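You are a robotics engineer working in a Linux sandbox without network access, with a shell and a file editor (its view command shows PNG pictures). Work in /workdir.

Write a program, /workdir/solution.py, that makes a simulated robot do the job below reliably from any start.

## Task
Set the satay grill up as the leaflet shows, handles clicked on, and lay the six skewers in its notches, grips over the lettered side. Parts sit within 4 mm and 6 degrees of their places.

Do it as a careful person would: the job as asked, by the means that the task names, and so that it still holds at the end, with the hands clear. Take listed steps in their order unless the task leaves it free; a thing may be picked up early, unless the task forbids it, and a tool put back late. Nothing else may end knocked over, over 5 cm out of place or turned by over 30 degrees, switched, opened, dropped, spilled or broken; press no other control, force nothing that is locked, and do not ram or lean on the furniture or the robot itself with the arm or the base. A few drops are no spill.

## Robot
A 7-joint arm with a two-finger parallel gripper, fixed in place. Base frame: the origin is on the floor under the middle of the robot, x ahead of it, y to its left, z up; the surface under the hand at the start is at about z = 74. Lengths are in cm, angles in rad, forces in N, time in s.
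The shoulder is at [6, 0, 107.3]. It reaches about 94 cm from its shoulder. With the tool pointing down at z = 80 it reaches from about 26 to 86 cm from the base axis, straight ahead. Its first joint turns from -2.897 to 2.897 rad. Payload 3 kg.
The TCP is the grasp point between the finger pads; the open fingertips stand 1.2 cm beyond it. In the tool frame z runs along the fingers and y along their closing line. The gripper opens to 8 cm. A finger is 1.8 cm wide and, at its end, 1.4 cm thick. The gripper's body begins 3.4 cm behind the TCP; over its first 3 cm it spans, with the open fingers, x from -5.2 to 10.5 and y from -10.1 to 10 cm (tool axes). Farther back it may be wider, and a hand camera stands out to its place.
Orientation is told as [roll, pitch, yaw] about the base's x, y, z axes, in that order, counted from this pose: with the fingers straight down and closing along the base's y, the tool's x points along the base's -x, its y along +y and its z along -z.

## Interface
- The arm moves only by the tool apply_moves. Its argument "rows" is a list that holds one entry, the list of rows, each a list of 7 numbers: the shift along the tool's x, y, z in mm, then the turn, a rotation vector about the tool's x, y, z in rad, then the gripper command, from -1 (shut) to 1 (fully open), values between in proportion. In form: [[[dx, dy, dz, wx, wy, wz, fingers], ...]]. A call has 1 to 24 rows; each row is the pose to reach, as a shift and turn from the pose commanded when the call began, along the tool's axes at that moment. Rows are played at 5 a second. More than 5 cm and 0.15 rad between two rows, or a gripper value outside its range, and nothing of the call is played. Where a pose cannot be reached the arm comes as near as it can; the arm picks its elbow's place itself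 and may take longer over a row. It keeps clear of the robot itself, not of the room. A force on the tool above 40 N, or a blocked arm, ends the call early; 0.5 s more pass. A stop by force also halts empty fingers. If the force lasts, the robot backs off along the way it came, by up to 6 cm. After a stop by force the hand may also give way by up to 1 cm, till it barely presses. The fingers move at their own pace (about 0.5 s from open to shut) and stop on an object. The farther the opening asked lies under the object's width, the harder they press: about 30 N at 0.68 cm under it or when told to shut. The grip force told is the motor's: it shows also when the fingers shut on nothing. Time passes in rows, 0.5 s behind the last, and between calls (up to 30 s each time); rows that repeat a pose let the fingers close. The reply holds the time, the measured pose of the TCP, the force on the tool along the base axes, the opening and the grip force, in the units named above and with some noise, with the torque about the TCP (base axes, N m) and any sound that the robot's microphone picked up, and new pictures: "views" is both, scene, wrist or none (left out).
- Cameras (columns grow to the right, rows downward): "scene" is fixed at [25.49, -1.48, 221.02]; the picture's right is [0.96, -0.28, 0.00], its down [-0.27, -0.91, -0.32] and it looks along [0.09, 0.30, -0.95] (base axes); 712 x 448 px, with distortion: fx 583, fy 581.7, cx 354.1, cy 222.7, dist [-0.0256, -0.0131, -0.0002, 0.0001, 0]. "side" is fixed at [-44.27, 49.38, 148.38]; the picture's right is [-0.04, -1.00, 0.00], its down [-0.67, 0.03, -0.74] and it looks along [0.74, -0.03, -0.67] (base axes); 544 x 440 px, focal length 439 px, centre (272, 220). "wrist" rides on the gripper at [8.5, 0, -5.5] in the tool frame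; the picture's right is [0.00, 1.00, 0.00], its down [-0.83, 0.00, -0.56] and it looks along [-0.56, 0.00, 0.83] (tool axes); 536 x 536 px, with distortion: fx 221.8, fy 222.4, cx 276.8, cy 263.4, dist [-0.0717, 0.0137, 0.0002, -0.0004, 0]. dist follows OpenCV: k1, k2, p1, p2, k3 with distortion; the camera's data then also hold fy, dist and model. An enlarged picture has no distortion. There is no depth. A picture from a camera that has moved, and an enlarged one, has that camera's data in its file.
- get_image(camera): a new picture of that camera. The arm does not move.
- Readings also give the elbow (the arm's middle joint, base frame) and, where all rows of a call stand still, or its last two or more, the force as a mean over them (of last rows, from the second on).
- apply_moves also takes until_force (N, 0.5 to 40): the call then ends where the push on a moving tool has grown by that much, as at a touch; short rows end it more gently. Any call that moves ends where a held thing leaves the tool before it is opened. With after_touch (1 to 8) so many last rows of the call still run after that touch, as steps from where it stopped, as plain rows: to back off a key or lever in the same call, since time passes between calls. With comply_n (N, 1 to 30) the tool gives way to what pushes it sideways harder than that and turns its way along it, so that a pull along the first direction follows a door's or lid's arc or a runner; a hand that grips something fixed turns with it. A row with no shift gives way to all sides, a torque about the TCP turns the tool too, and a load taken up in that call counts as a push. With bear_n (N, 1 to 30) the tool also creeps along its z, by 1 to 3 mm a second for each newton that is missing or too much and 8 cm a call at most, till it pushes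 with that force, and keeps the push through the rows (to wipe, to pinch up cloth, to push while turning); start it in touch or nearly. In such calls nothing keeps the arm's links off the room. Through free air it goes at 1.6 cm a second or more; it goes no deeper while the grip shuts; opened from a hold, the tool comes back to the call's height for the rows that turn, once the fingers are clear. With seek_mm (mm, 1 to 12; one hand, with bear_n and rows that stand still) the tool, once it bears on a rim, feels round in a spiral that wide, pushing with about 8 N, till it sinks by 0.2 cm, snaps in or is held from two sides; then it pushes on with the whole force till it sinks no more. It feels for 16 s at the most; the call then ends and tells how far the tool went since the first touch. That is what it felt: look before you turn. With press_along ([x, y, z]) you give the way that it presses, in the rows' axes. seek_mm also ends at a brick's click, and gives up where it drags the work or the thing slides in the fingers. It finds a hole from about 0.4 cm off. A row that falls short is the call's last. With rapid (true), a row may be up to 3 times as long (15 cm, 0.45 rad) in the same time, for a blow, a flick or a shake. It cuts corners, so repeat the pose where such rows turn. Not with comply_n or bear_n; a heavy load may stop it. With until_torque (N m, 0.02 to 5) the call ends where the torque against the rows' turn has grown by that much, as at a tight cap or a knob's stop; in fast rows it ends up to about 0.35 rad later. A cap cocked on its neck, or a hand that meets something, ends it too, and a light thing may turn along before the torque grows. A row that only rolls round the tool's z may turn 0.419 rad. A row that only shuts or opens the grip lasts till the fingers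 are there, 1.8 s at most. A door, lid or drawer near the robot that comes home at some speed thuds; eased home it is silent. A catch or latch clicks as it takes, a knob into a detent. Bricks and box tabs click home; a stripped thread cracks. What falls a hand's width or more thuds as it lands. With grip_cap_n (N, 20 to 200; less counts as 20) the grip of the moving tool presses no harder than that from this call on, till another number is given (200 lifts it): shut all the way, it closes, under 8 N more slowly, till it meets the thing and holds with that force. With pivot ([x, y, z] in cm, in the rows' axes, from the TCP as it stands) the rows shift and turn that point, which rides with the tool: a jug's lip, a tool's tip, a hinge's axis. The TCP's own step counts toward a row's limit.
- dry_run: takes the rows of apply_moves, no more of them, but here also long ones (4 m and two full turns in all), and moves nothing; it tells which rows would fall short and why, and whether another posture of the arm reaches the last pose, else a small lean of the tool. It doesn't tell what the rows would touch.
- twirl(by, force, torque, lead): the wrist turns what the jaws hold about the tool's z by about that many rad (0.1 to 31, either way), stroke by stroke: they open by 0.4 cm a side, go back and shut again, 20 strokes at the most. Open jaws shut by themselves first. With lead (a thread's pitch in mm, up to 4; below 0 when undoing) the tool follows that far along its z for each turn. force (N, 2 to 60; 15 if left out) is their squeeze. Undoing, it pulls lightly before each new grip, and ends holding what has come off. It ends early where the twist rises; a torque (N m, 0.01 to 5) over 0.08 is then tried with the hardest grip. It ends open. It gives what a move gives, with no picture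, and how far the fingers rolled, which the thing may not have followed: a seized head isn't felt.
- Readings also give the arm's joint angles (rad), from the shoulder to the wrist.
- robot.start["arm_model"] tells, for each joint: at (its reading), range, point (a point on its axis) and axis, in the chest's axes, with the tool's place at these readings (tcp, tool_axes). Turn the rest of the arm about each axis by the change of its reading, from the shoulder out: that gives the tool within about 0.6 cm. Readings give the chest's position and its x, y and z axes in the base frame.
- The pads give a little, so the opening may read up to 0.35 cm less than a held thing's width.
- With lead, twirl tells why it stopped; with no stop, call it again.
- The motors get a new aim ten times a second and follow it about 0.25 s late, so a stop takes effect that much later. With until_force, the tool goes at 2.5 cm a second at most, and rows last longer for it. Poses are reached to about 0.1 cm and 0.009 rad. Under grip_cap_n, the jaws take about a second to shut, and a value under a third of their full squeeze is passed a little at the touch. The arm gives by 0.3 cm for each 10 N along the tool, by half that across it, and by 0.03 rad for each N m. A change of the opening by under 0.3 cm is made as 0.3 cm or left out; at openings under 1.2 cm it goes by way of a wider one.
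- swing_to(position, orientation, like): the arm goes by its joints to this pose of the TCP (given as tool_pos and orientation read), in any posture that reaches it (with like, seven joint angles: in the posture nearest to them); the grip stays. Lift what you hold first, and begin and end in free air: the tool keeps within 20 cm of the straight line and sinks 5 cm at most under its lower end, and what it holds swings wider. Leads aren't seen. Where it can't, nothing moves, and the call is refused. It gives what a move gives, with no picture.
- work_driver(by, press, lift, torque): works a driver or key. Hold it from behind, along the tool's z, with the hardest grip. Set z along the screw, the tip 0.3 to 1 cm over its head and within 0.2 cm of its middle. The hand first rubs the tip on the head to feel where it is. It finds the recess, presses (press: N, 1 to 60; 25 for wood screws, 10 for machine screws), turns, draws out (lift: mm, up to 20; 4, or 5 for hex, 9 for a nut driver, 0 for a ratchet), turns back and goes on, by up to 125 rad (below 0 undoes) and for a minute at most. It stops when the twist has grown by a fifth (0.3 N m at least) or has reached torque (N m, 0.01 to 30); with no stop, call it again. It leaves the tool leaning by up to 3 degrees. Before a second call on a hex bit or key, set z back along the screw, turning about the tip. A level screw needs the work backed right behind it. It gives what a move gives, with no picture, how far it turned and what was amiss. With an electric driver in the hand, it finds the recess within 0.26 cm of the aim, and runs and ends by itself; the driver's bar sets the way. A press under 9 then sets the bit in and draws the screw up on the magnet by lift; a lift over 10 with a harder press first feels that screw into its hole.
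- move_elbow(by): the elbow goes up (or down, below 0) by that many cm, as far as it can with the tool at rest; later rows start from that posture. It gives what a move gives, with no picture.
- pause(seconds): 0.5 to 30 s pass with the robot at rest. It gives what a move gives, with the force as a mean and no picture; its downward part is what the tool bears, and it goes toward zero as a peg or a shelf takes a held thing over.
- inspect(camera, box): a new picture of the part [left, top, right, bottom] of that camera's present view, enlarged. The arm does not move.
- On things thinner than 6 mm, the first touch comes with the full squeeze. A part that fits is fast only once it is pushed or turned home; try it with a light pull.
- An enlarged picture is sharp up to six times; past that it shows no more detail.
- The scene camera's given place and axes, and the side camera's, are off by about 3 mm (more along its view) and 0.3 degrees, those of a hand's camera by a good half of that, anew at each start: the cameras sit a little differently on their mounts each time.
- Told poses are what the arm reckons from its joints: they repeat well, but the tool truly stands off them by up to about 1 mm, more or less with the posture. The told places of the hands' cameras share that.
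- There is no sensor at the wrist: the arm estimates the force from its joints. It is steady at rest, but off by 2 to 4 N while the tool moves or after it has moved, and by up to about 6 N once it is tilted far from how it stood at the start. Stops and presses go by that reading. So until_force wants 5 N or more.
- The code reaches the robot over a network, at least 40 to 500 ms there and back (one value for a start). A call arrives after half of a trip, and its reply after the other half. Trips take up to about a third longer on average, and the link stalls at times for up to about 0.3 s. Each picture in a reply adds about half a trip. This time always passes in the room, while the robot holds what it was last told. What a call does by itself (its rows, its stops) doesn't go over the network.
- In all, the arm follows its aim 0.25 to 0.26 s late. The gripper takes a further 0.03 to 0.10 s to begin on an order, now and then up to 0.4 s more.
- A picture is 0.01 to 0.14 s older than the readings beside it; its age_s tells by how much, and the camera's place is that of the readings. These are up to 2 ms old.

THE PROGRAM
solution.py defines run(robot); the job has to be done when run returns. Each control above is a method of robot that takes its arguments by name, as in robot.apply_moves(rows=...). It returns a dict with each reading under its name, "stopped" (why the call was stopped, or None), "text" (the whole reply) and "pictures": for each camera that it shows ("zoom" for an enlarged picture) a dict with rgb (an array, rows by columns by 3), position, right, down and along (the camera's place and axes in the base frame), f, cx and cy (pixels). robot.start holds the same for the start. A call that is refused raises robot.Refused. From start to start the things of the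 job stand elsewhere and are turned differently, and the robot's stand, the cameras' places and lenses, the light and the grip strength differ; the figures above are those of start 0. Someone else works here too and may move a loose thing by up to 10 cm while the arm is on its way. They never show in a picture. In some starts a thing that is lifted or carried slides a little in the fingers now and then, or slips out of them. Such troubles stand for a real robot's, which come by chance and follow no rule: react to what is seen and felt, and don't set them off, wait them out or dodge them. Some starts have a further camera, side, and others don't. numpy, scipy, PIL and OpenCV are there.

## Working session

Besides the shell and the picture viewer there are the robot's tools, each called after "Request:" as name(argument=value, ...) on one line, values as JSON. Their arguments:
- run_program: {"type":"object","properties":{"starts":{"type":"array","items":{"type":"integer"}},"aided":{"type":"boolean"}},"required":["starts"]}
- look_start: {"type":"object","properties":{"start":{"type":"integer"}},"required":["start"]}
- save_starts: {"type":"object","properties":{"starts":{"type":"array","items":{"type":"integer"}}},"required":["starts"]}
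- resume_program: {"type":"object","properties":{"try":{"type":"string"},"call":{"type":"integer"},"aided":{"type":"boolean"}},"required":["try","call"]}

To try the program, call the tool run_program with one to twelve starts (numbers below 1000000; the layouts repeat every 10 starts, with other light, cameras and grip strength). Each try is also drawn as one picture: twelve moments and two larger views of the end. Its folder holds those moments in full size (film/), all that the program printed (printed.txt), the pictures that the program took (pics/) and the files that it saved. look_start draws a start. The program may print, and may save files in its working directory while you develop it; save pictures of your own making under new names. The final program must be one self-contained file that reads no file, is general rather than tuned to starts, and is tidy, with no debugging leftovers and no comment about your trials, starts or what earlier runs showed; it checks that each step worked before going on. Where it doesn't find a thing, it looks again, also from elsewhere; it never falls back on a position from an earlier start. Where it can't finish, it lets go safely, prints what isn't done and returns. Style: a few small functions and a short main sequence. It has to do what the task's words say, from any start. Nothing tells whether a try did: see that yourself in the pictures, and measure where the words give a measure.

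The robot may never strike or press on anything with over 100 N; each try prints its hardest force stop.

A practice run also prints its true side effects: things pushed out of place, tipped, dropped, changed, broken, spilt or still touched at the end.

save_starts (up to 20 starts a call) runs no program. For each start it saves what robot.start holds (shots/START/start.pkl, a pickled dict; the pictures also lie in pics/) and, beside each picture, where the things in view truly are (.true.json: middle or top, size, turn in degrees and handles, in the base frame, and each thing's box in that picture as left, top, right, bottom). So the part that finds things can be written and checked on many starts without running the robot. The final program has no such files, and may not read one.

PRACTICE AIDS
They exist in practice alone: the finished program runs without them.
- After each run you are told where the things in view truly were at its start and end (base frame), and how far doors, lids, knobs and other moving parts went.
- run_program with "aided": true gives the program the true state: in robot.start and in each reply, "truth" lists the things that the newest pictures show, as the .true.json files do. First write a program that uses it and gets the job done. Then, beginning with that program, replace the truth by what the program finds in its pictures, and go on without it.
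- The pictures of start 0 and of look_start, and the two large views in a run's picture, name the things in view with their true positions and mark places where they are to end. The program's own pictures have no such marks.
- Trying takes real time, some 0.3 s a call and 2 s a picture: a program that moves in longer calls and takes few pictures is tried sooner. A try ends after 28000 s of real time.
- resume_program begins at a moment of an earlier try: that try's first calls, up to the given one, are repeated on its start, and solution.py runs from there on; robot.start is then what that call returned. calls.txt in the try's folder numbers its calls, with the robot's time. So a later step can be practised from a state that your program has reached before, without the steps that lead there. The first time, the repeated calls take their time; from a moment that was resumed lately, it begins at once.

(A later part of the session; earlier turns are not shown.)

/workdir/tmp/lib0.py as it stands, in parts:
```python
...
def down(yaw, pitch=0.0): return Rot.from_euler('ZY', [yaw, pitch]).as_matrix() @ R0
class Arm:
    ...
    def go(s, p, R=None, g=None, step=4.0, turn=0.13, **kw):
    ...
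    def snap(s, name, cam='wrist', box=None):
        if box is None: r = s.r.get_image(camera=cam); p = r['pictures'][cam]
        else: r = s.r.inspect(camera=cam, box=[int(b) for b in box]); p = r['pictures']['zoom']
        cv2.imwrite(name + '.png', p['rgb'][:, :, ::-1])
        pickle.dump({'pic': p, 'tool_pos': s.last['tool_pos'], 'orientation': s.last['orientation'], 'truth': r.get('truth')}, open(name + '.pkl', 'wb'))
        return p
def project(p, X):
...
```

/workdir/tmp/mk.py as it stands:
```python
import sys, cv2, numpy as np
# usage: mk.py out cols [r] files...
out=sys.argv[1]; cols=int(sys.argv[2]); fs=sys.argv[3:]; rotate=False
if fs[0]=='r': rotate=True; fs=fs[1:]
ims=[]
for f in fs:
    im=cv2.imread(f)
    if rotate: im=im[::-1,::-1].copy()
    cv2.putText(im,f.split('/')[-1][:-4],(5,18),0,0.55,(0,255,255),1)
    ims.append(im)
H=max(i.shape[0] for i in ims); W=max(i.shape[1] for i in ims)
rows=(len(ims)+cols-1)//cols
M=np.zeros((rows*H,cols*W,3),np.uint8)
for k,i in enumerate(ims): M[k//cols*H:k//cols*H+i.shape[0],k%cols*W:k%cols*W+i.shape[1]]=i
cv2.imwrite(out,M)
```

View /workdir/tmp/a.png

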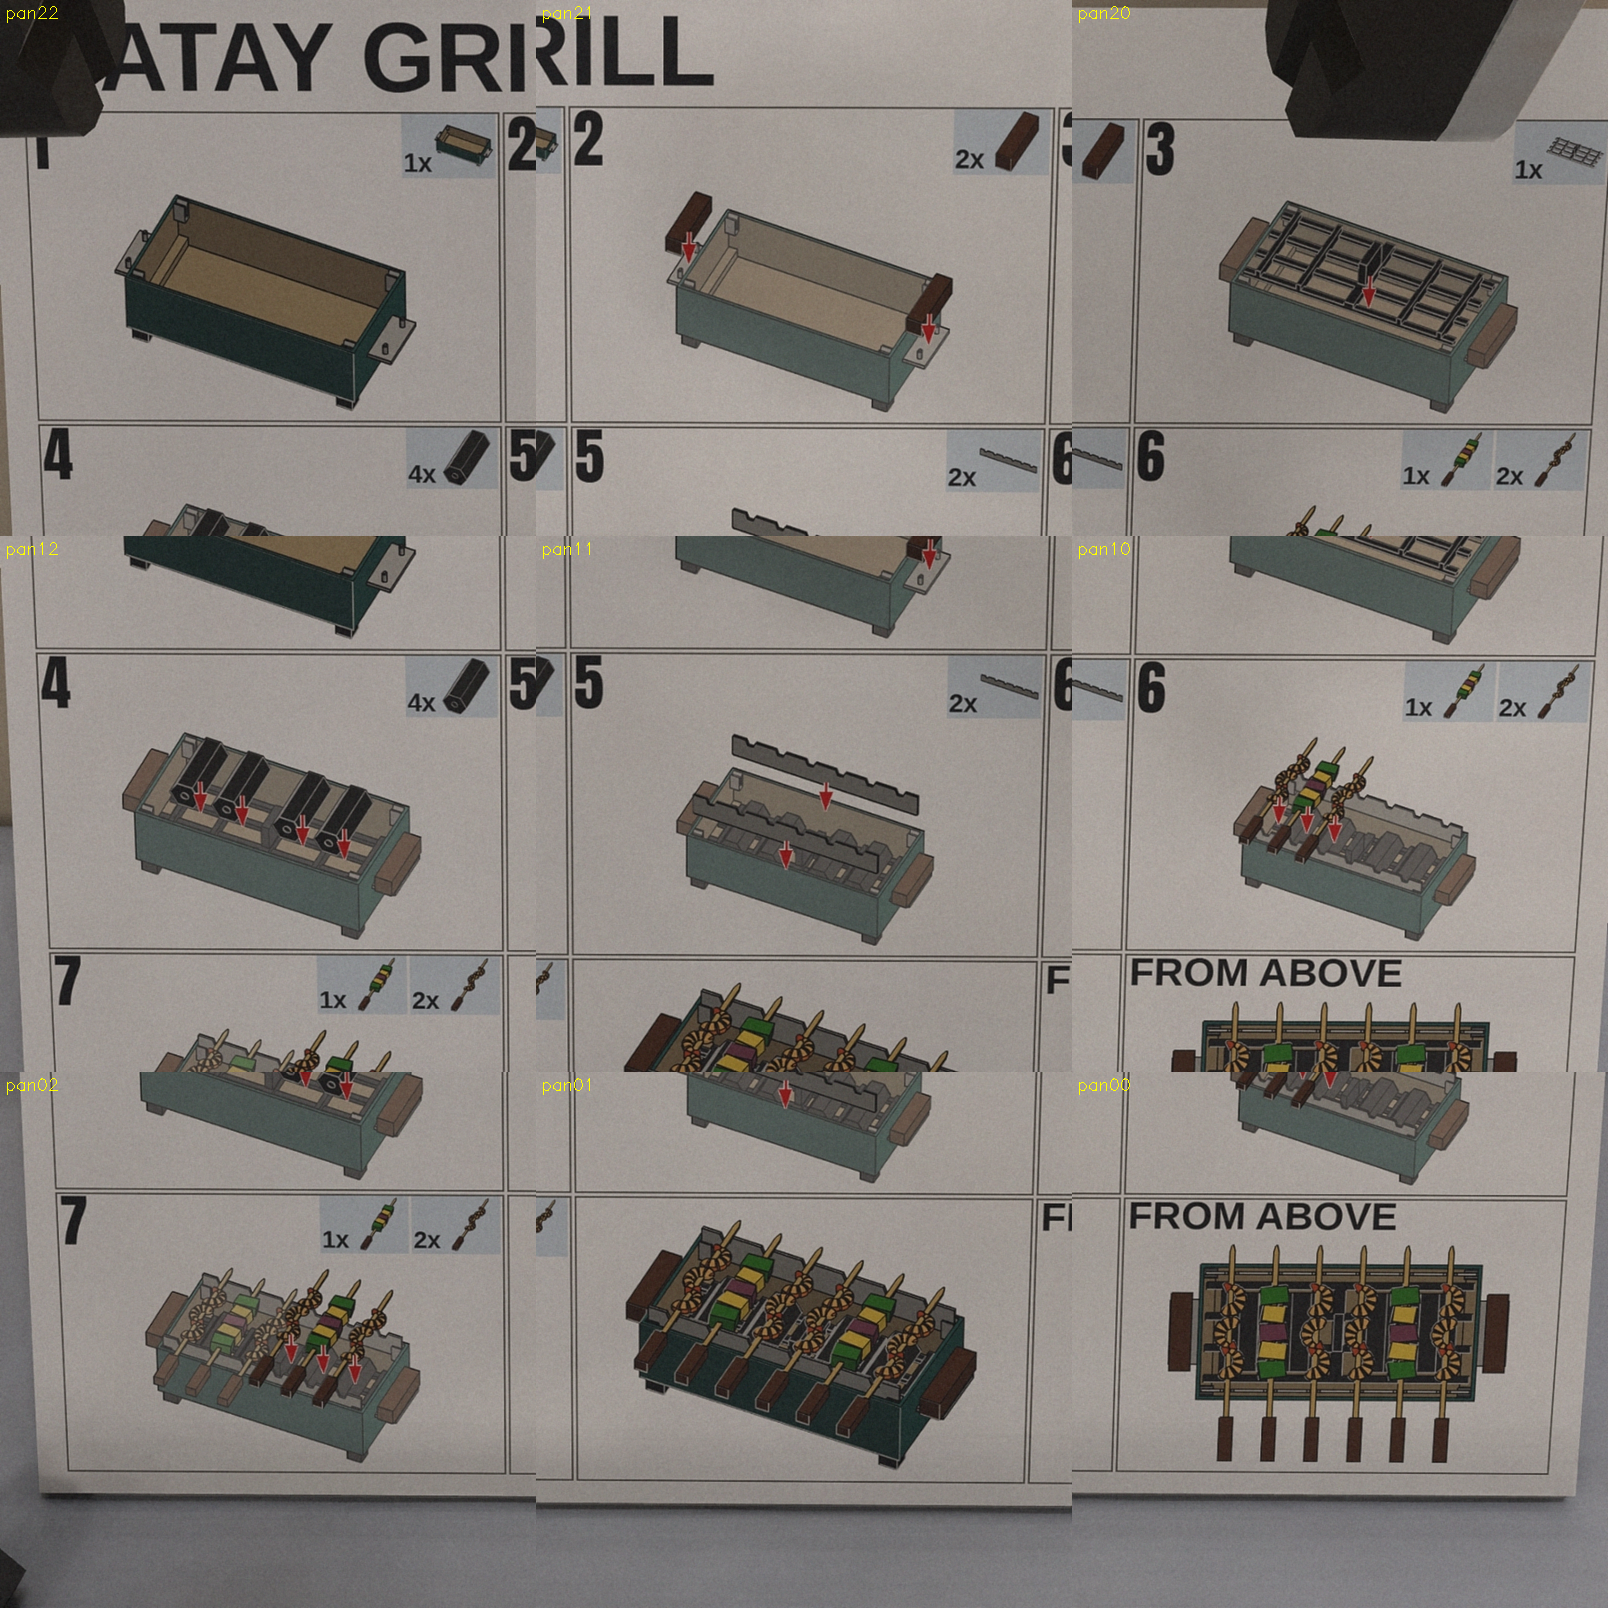

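View /workdir/tmp/b.png

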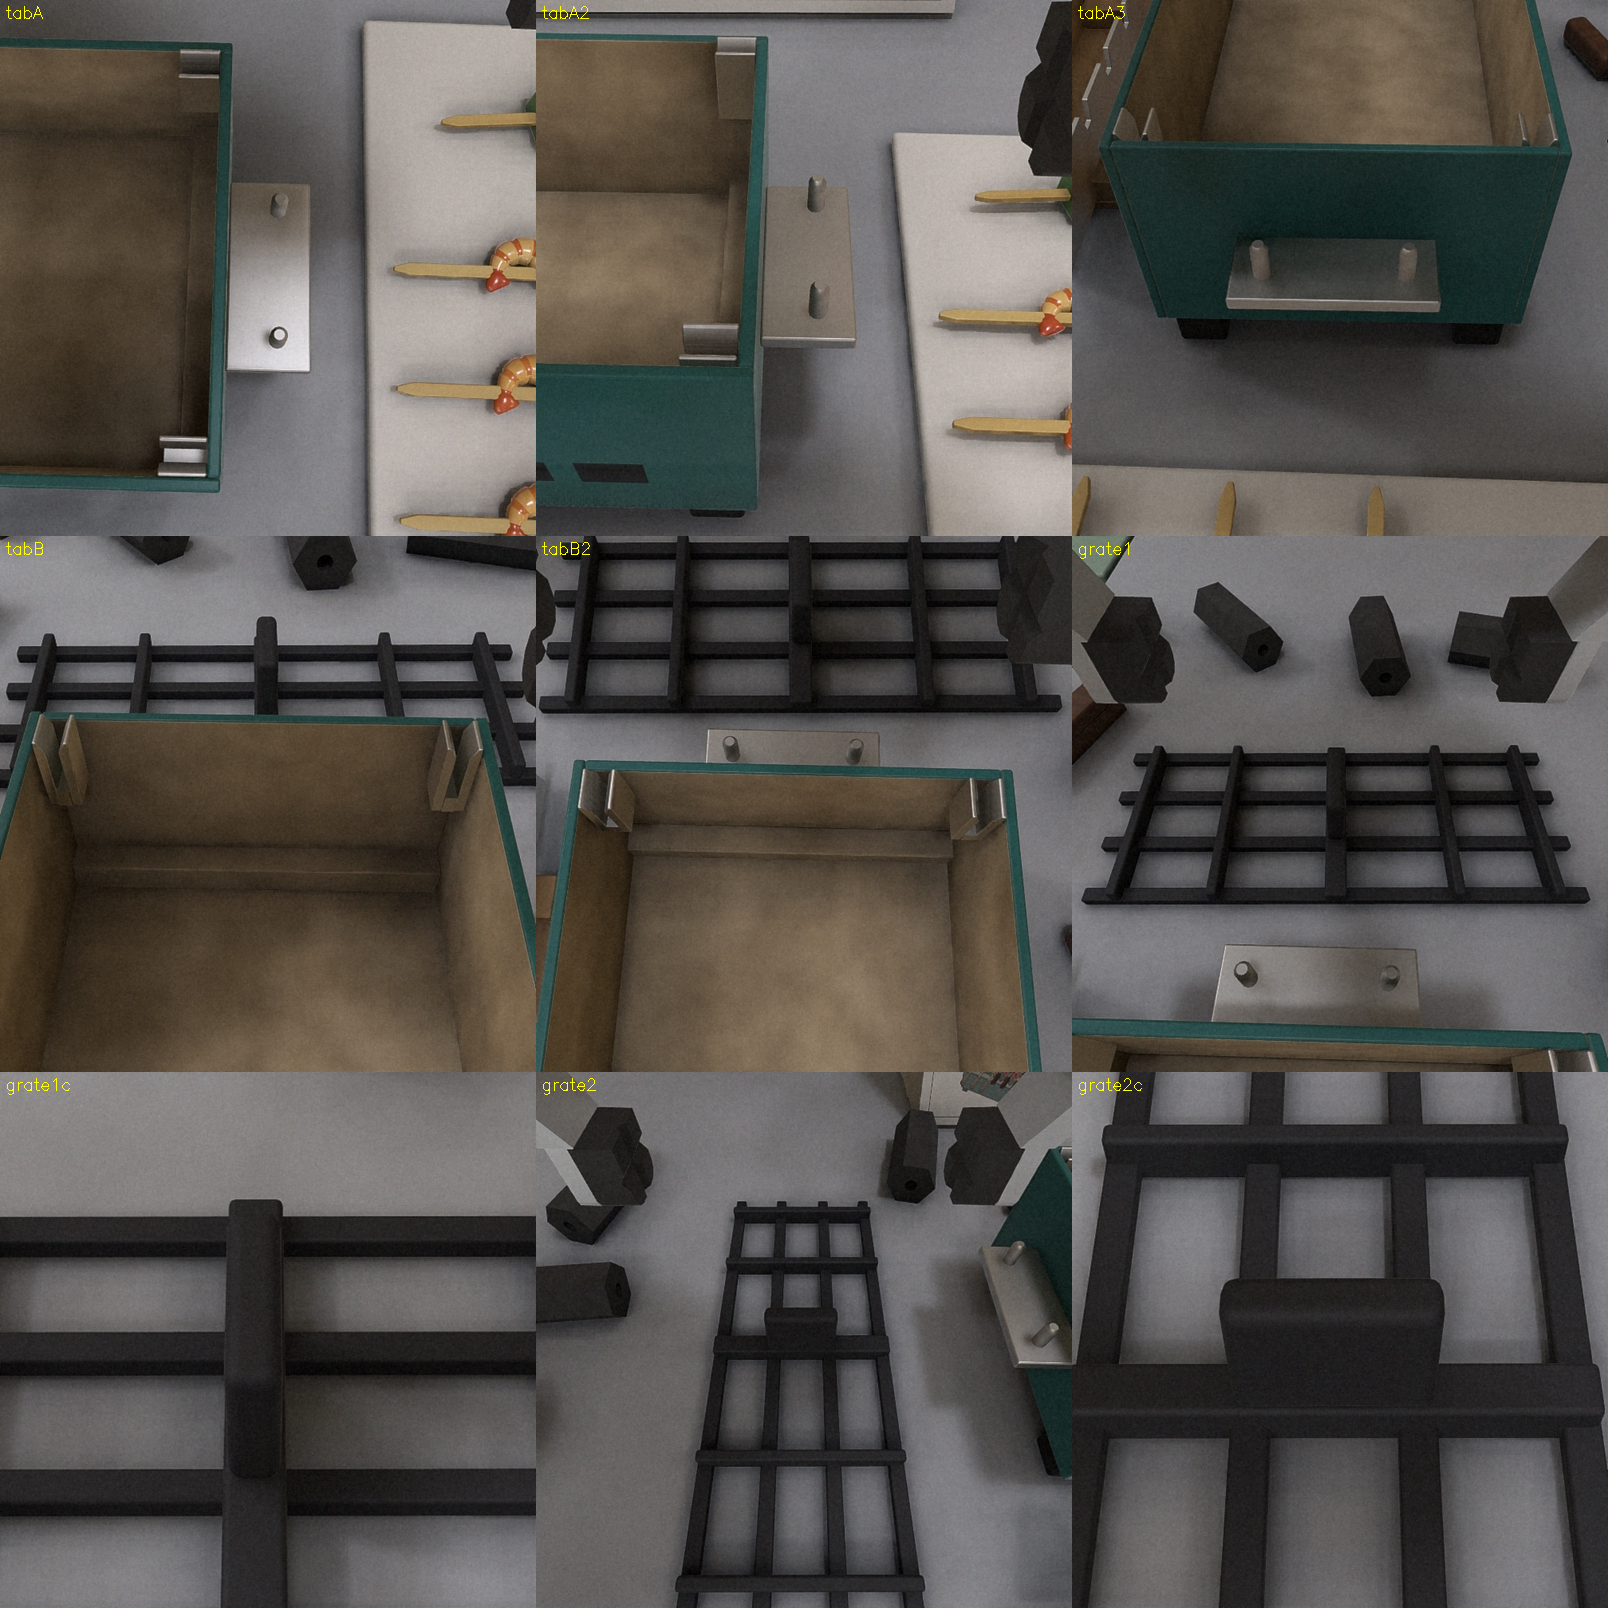

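View /workdir/tmp/c.png

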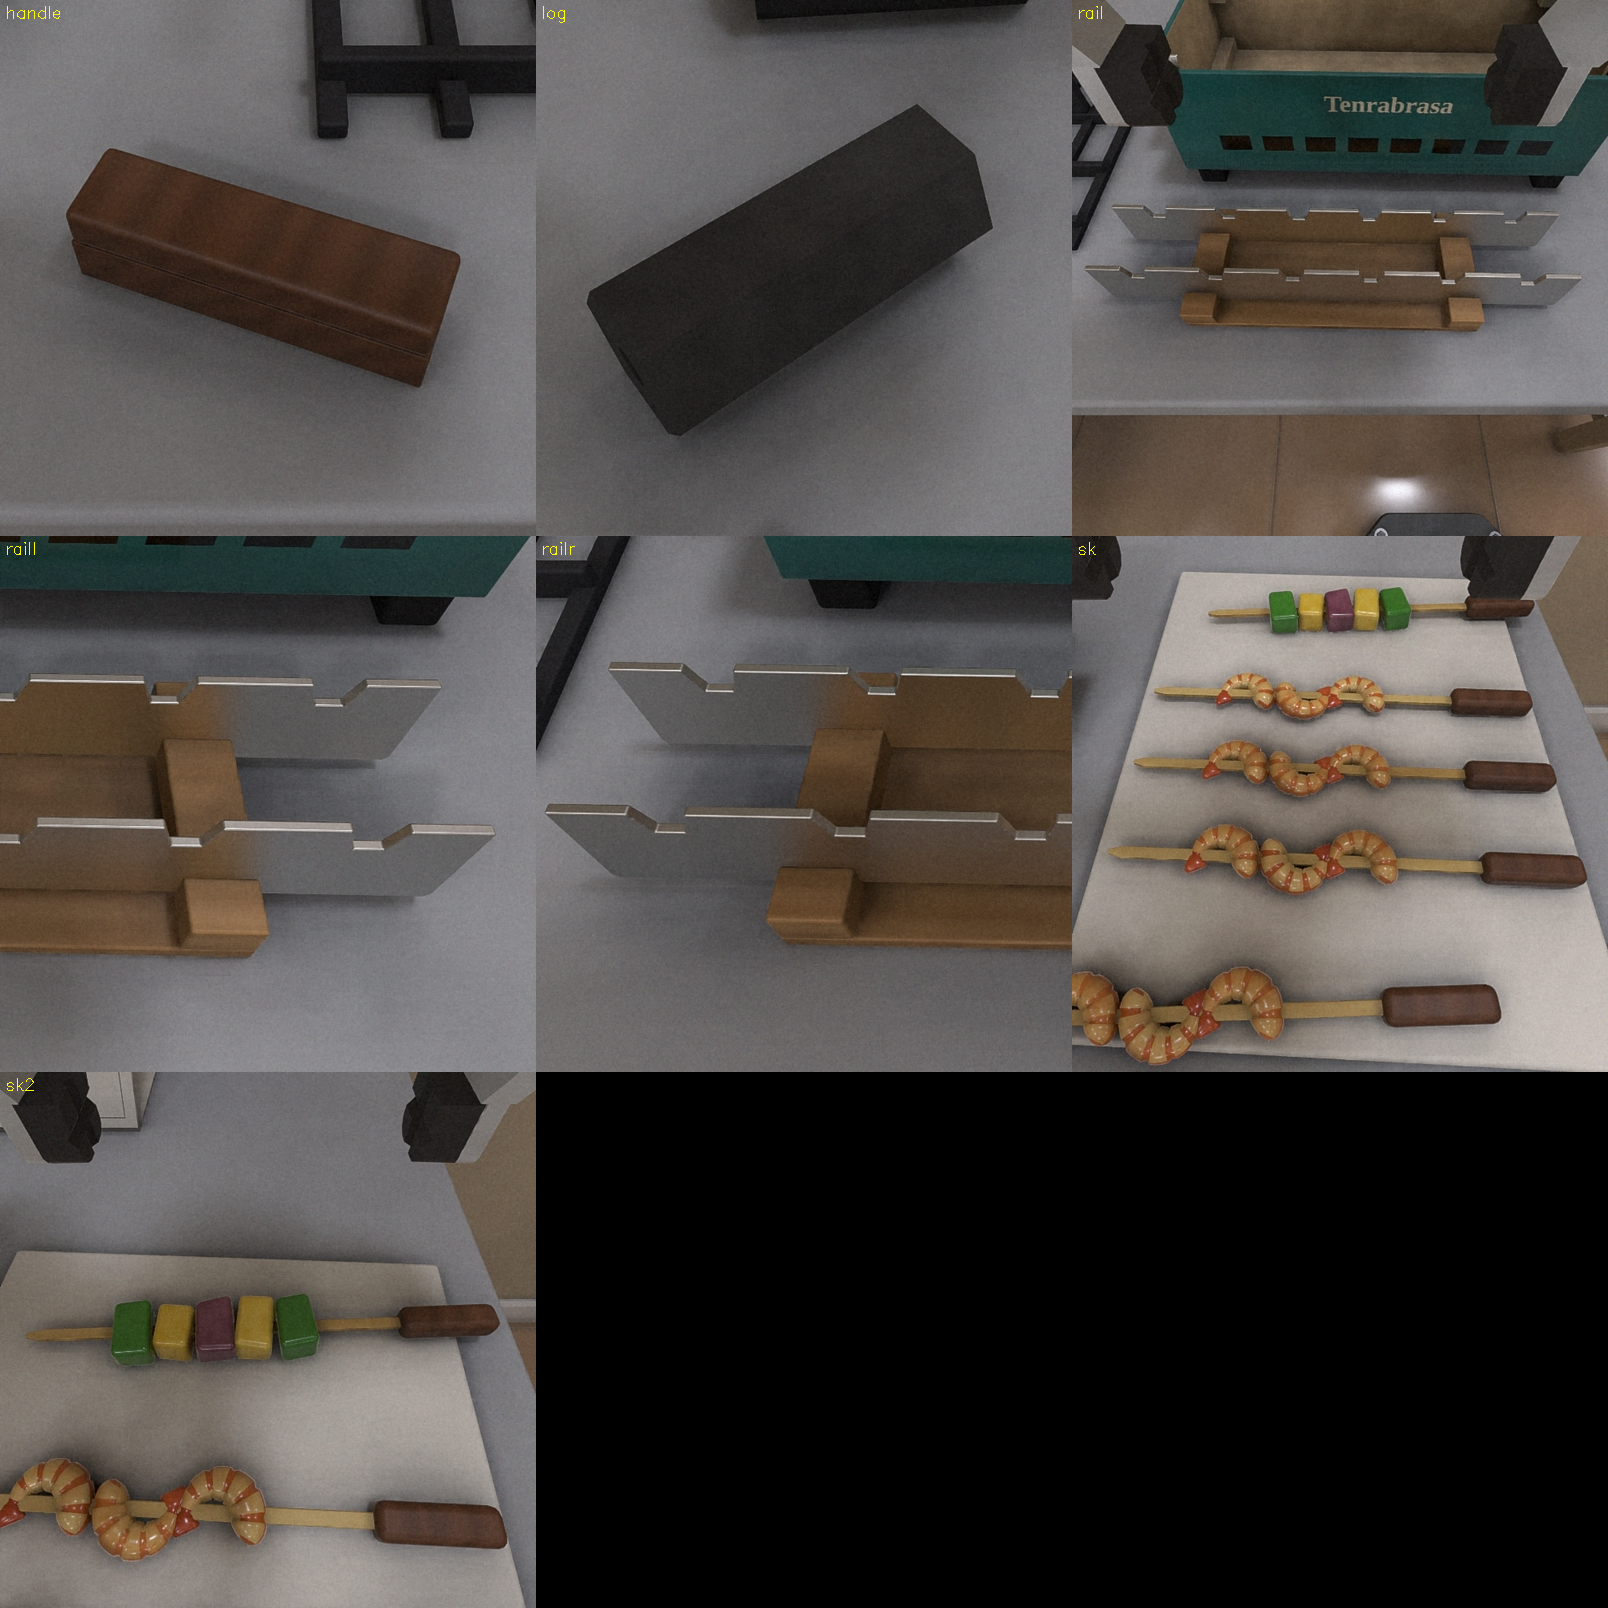

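```bash
cd /workdir; cat > tmp/tri.py <<'E'
import sys; sys.path.insert(0,'/workdir/tmp')
from lib0 import *
def load(d,n): return pickle.load(open(f'/workdir/runs/{d}/{n}.pkl','rb'))['pic']
def ray(p,uv):
    x=(uv[0]-p['cx'])/p['f']; y=(uv[1]-p['cy'])/p.get('fy',p['f'])
    d=x*p['right']+y*p['down']+p['along']; return d/np.linalg.norm(d)
def tri(obs):
    A=np.zeros((3,3)); b=np.zeros(3)
    for p,uv in obs:
        d=ray(p,uv); M=np.eye(3)-np.outer(d,d); A+=M; b+=M@p['position']
    X=np.linalg.solve(A,b)
    return X,max(np.linalg.norm(np.cross(ray(p,uv),X-p['position'])) for p,uv in obs)
def onz(p,uv,z):
    d=ray(p,uv); return p['position']+d*(z-p['position'][2])/d[2]
def loc(X,c,yaw):
    a=np.radians(yaw); R=np.array([[np.cos(a),np.sin(a),0],[-np.sin(a),np.cos(a),0],[0,0,1]])
    return np.round(R@(X-np.array(c)),2)
E
cat > tmp/t1.py <<'E'
from tri import *
D='004_start3'
order=['tabA','tabA2','tabA3','tabB','tabB2','grate1','grate1c','grate2','grate2c']
P={n:load(D,n) for n in order}
def o(x,y):
    n=order[(y//536)*3+x//536]; return P[n],(535-x%536,535-y%536)
c=[52,14.6,74]; yaw=-92
def show(name,*pts,c=c,yaw=yaw):
    X,e=tri([o(*p) for p in pts]); print(name,loc(X,c,yaw),round(e,2))
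show('rim far corner',(232,44),(768,38),(1572,152))
show('rim near corner',(219,491),(753,375),(1100,148))
show('tab far out',(310,185),(848,188),(1440,302))
show('tab near out',(310,371),(856,340),(1227,298))
show('peg far top',(281,199),(817,180),(1409,247))
show('peg near top',(279,336),(819,285),(1257,244))
show('U far inner top',(180,78),(716,53),(1519,116))
show('U near inner top',(160,437),(684,325),(1149,109))
show('B rim',(30,713),(574,761))
show('B rim',(487,719),(1012,772))
show('B pegs',(730,741),(1242,970))
show('B pegs',(856,745),(1392,973))
show('ledge back l',(77,845),(632,823))
show('ledge front l',(77,868),(630,851))
show('U bottom',(82,803),(628,832))
show('U bottom',(433,808),(951,838))
show('U top in',(70,716),(613,772))
show('U top out',(41,716),(584,771))
E
cd tmp; python3 t1.py
```

```text
rim far corner [14.29  7.34 10.03] 0.03
rim near corner [14.42 -7.24 10.06] 0.15
tab far out [17.38  3.54  6.52] 0.08
tab near out [17.39 -3.41  6.51] 0.11
peg far top [16.18  2.47  7.77] 0.09
peg near top [16.2  -2.41  7.83] 0.13
U far inner top [12.58  5.89 10.2 ] 0.11
U near inner top [12.67 -5.92 10.28] 0.2
B rim [-14.3   -7.58  10.06] 0.0
B rim [-14.35   7.03  10.12] 0.0
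B pegs [-16.04  -2.6    8.25] 0.03
B pegs [-16.14   2.13   8.04] 0.03
ledge back l [-13.97  -7.13   4.18] 0.03
ledge front l [-12.68  -6.96   4.35] 0.04
U bottom [-12.51  -6.08   7.9 ] 0.05
U bottom [-12.67   5.58   7.82] 0.03
U top in [-13.84  -6.14  10.34] 0.01
U top out [-13.85  -7.09  10.31] 0.01
```

```bash
cd /workdir; cat >> tmp/tri.py <<'E'
def ortho(p,O,U,V,ur,vr,s=40,grid=True,gamma=1.0):
    O,U,V=map(lambda a:np.array(a,float),(O,U,V))
    us=np.arange(ur[0],ur[1],1/s); vs=np.arange(vr[1],vr[0],-1/s)
    X=O+us[None,:,None]*U+vs[:,None,None]*V
    uv=project(p,X.reshape(-1,3)).reshape(len(vs),len(us),2).astype(np.float32)
    im=cv2.remap(p['rgb'][:,:,::-1].copy(),uv[...,0],uv[...,1],cv2.INTER_CUBIC)
    im=(255*(im/255.)**gamma).astype(np.uint8)
    if grid:
        for u in range(int(np.ceil(ur[0])),int(ur[1])+1):
            for v in range(int(np.ceil(vr[0])),int(vr[1])+1):
                x,y=int(round((u-ur[0])*s)),int(round((vr[1]-v)*s))
                cv2.drawMarker(im,(x,y),(0,0,255) if u and v else (0,255,0),cv2.MARKER_CROSS,5)
            cv2.putText(im,str(u),(int((u-ur[0])*s)-6,12),0,0.4,(0,255,255),1)
        for v in range(int(np.ceil(vr[0])),int(vr[1])+1): cv2.putText(im,str(v),(0,int((vr[1]-v)*s)+4),0,0.4,(0,255,255),1)
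    return im
def stack(ims,out):
    W=max(i.shape[1] for i in ims)
    cv2.imwrite(out,np.vstack([np.pad(i,((0,4),(0,W-i.shape[1]),(0,0))) for i in ims]))
def ax(yaw): a=np.radians(yaw); return np.array([np.cos(a),np.sin(a),0]),np.array([-np.sin(a),np.cos(a),0]),np.array([0,0,1.])
E
cat > tmp/t2.py <<'E'
from tri import *
D='004_start3'
x,y,z=ax(-91)
ims=[ortho(load(D,'rail'),np.array([39.7,18.2,74.5])-0.15*y,x,z,(-15,15),(-1,4.5),50)]
ims.append(ortho(load(D,'raill'),np.array([39.7,18.2,74.5])-0.15*y,x,z,(2,15),(-1,4.5),100))
x,y,z=ax(2)
ims.append(ortho(load(D,'sk2'),np.array([60.3,-21.4,75.65]),y,-x,(-13,13),(-2.5,2.5),55))
x,y,z=ax(-3)
ims.append(ortho(load(D,'sk'),np.array([42.3,-18.3,75.5]),y,-x,(-13,13),(-2.5,2.5),55))
stack(ims,'a.png')
x,y,z=ax(0)
ims=[ortho(load(D,'grate1'),[53,41.7,74.7],x,y,(-15,15),(-7,7),50,gamma=0.6),ortho(load(D,'grate2'),[53,41.7,74.7],x,y,(-15,15),(-7,7),50,gamma=0.6)]
stack(ims,'b.png')
E
cd tmp; python3 t2.py
```

```text
(no output)
```

View /workdir/tmp/a.png

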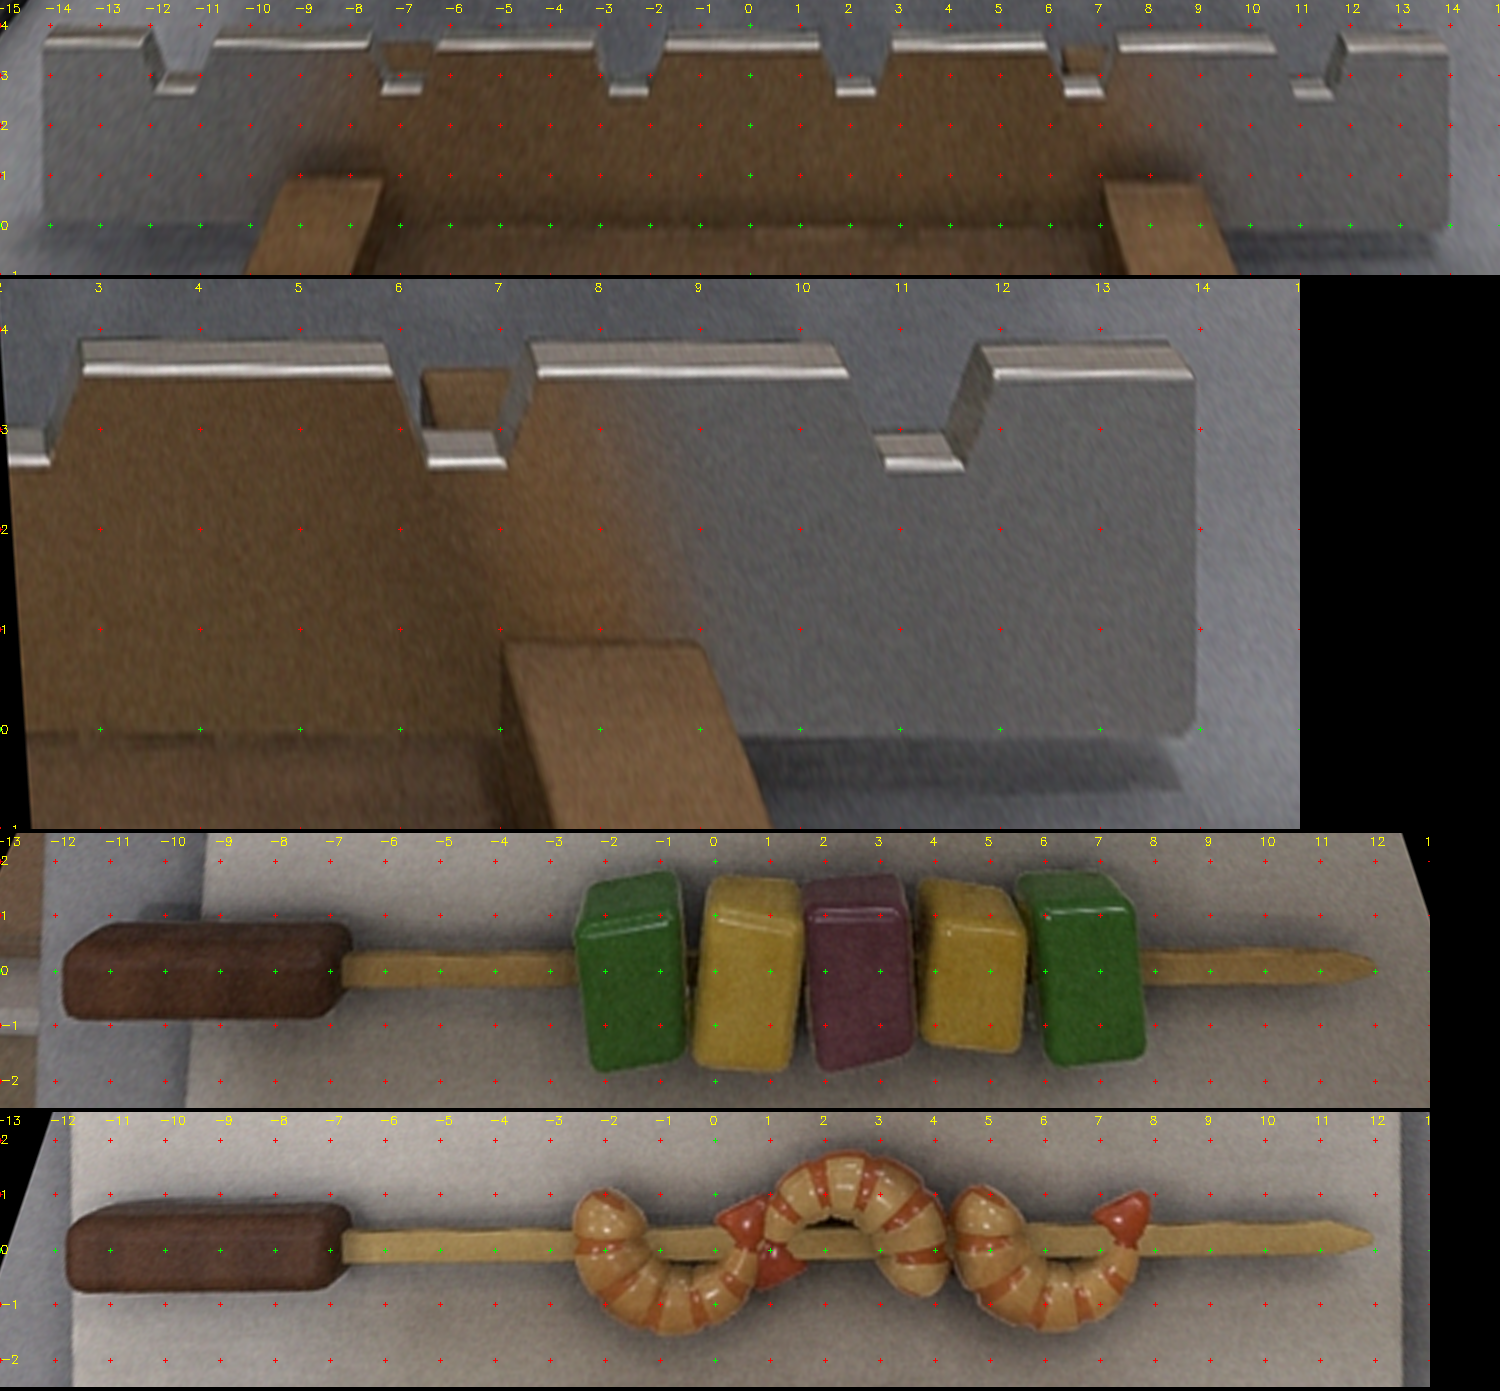

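View /workdir/tmp/b.png

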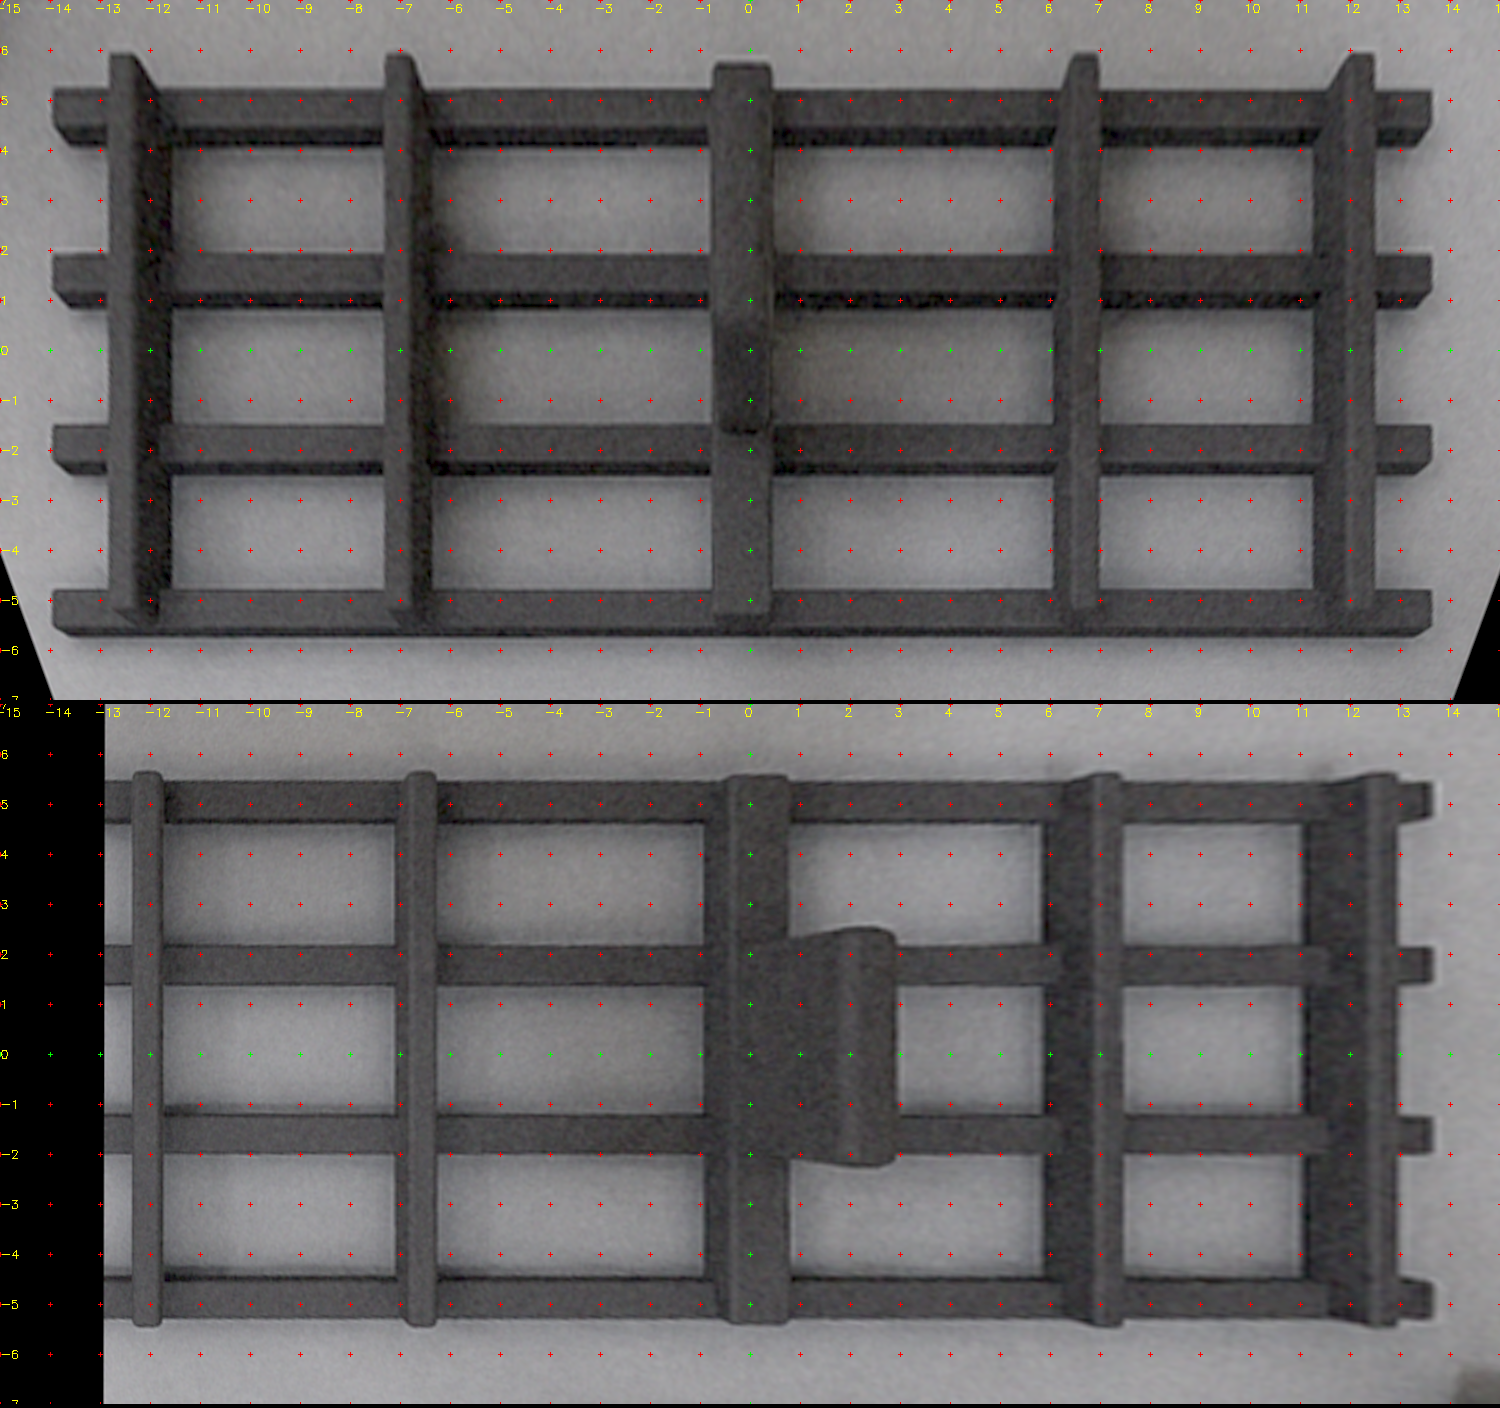

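```bash
cd /workdir; cat tmp/lib0.py > solution.py; cat >> solution.py <<'E'
import time
def look(a, name, X, half, cam='wrist'):
    if cam=='wrist':
        p=dict(position=a.p+a.R@np.array([8.5,0,-5.5]), right=a.R@np.array([0,1.,0]), down=a.R@np.array([-0.827,0,-0.562]), along=a.R@np.array([-0.562,0,0.827]),f=221.8,cx=276.8,cy=263.4,dist=[-0.0717,0.0137,0,0,0])
    else: p=a.r.start['pictures'][cam]
    c = project(p, X)[0]
    d = (np.array(X)-p['position'])@p['along']
    h = half*p['f']/d
    H,W=a.r.start['pictures'][cam]['rgb'].shape[:2]
    return a.snap(name, cam, [max(0,c[0]-h), max(0,c[1]-h), min(W,c[0]+h), min(H,c[1]+h)])
def run(robot):
    a = Arm(robot)
    print(robot.start['pictures']['side']['position'])
    a.go([66, 12, 108], down(0, -0.35))
    a.go([76, 12, 100], down(0, -0.35))
    p=a.snap('leaf')
    for i in range(3):
        for j in range(3):
            cx = [150,255,365][j]; cy=[150,215,290][i]
            a.snap(f'pan{i}{j}', box=[cx-65, cy-65, cx+65, cy+65])
    a.go([66, 12, 108], down(0, -0.35))
    a.go([34.4,48.6,95], down(np.radians(69)),g=0)
    a.go([34.4,48.6,77], step=2)
    a.snap('pre')
    print(a.last['text'])
    a.go([34.4,48.6,76.6], step=2)
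    a.go(a.p, g=-1); a.go(a.p, g=-1)
    print(a.last['text'])
    a.go([34.4,48.6,90], step=2)
    print(a.last['text'])
    a.snap('held'); look(a,'heldz',a.p+[0,0,-1],6)
    a.go([45,25,125], down(0,0))
    a.go([45,25,125], down(0,-1.57))
    print(a.last['text'])
    look(a,'sc1',a.p,6,'scene')
    R=a.R@Rot.from_rotvec([0,0,-1.57]).as_matrix()
    a.go(a.p,R)
    look(a,'sc2',a.p,6,'scene')
    look(a,'si2',a.p,6,'side')
    a.go([45,25,140], down(0,-2.3))
    print(a.last['text'])
    look(a,'sc3',a.p,6,'scene')
E
```

```text
(no output)
```

Request:
run_program(starts=[3])

```text
start 3: the program ran to its end; ended at 39 s after 30 calls; force stops 0; side effects: sg handle0 is still touched; picture: runs/005_start3/film.png
truly, at the start (base frame, cm): grill firebox middle [52.0, 14.6, 79.1], turned -92.0 degrees; fire grate middle [53.0, 41.7, 76.2], turned 0.0 degrees; charcoal log middle [44.5, 60.5, 75.7], turned -143.0 degrees; charcoal log middle [71.4, 32.0, 75.7], turned 77.0 degrees; charcoal log middle [56.3, 57.9, 75.7], turned -175.0 degrees; charcoal log middle [66.7, 57.7, 75.7], turned 74.0 degrees; notched rail middle [35.3, 18.3, 76.3], turned -91.0 degrees; notched rail middle [39.7, 18.2, 76.3], turned -91.0 degrees; shrimp skewer middle [36.0, -12.8, 75.5], turned 2.0 degrees; vegetable skewer middle [69.2, 13.7, 74.8], turned -163.0 degrees; shrimp skewer middle [42.3, -18.3, 75.5], turned -3.0 degrees; shrimp skewer middle [47.4, -18.5, 75.5], turned -3.0 degrees; vegetable skewer middle [60.3, -21.4, 75.6], turned 2.0 degrees; shrimp skewer middle [52.5, -18.7, 75.5], turned -3.0 degrees; grill handle middle [34.4, 48.6, 75.2], turned -21.0 degrees; grill handle middle [33.1, 63.1, 75.2], turned 53.0 degrees
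truly, at the end (base frame, cm): grill firebox middle [52.0, 14.6, 79.1], turned -92.0 degrees; fire grate middle [53.0, 41.7, 76.2], turned 0.0 degrees; charcoal log middle [44.5, 60.5, 75.7], turned -143.0 degrees; charcoal log middle [71.4, 32.0, 75.7], turned 77.0 degrees; charcoal log middle [56.3, 57.9, 75.7], turned -175.0 degrees; charcoal log middle [66.7, 57.7, 75.7], turned 74.0 degrees; notched rail middle [35.3, 18.3, 76.3], turned -91.0 degrees; notched rail middle [39.7, 18.2, 76.3], turned -91.0 degrees; shrimp skewer middle [36.0, -12.8, 75.5], turned 2.0 degrees; vegetable skewer middle [69.2, 13.7, 74.8], turned -163.0 degrees; shrimp skewer middle [42.3, -18.3, 75.5], turned -3.0 degrees; shrimp skewer middle [47.4, -18.5, 75.5], turned -3.0 degrees; vegetable skewer middle [60.3, -21.4, 75.6], turned 2.0 degrees; shrimp skewer middle [52.5, -18.7, 75.5], turned -3.0 degrees; grill handle middle [46.0, 25.1, 140.9], turned -90.0 degrees; grill handle middle [33.1, 63.1, 75.2], turned 53.0 degrees
[ 17.03 -51.12 158.92]
time: 15.8
tool_pos: [34.47, 48.6, 77.06]
orientation: [-0.002, -0.003, 1.201]
force: [3.3, -1.5, 1.4]
wrist_torque: [0.17, 0.41, 0.01]
opening: 4.0
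finger_force: 0.1
joint angles: [0.949, 0.578, 0.082, 2.142, -0.112, 0.424, -0.08]
elbow: [19.51, 20.0, 129.31]
joints allow a turn about the tool's z of: [2.967, -4.189]
chest position: [-0.01, 0.01, 107.3]
chest axes: [[1.0, 0.0, 0.0], [0.0, 1.0, 0.0], [0.0, 0.0, 1.0]]
time: 19.6
tool_pos: [34.47, 48.6, 76.62]
orientation: [-0.002, -0.003, 1.201]
force: [3.3, -1.8, 2.2]
mean force: [3.19, -1.83, 2.21]
wrist_torque: [0.12, 0.34, 0.01]
opening: 2.11
finger_force: 35.2
joint angles: [0.949, 0.588, 0.08, 2.138, -0.113, 0.415, -0.08]
elbow: [19.62, 20.2, 129.01]
joints allow a turn about the tool's z of: [2.967, -4.189]
chest position: [-0.01, 0.01, 107.3]
chest axes: [[1.0, 0.0, 0.0], [0.0, 1.0, 0.0], [0.0, 0.0, 1.0]]
time: 21.6
tool_pos: [34.36, 48.53, 89.97]
orientation: [-0.002, -0.002, 1.201]
force: [1.0, -0.7, 0.3]
wrist_torque: [0.05, 0.17, 0.03]
opening: 2.11
finger_force: 35.1
joint angles: [0.906, 0.288, 0.136, 2.176, -0.065, 0.679, -0.115]
elbow: [15.51, 13.91, 135.31]
joints allow a turn about the tool's z of: [2.269, -4.189]
chest position: [-0.01, 0.01, 107.3]
chest axes: [[1.0, 0.0, 0.0], [0.0, 1.0, 0.0], [0.0, 0.0, 1.0]]
time: 31.3
tool_pos: [44.92, 25.05, 124.93]
orientation: [0.871, -1.567, -0.871]
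force: [-1.8, 0.5, 1.9]
wrist_torque: [-0.18, 0.49, 0.3]
opening: 2.11
finger_force: 35.3
joint angles: [1.855, -1.08, -0.787, 2.73, -2.258, 1.56, 1.758]
elbow: [18.68, -22.48, 127.29]
joints allow a turn about the tool's z of: [0.698, -5.76]
chest position: [-0.02, 0.01, 107.3]
chest axes: [[1.0, 0.0, 0.0001], [0.0, 1.0, 0.0], [-0.0001, 0.0, 1.0]]
time: 38.7
tool_pos: [44.99, 25.09, 139.97]
orientation: [-3.142, -0.838, 3.14]
force: [0.5, 0.2, 4.4]
wrist_torque: [-0.09, 0.72, 0.62]
opening: 2.11
finger_force: 35.0
joint angles: [1.604, -0.827, -0.679, 2.618, -2.859, 1.56, 1.995]
elbow: [11.79, -18.8, 133.42]
joints allow a turn about the tool's z of: [0.0, -6.283]
chest position: [-0.0, 0.02, 107.3]
chest axes: [[1.0, 0.0, -0.0001], [0.0, 1.0, -0.0001], [0.0001, 0.0001, 1.0]]
```

```bash
cd /workdir; d=$(ls -d runs/*|tail -1); echo $d;  python3 tmp/mk.py tmp/a.png 4 $d/leaf.png $d/pre.png $d/held.png $d/heldz.png $d/sc1.png $d/sc2.png $d/si2.png $d/sc3.png
```

```text
runs/005_start3
```

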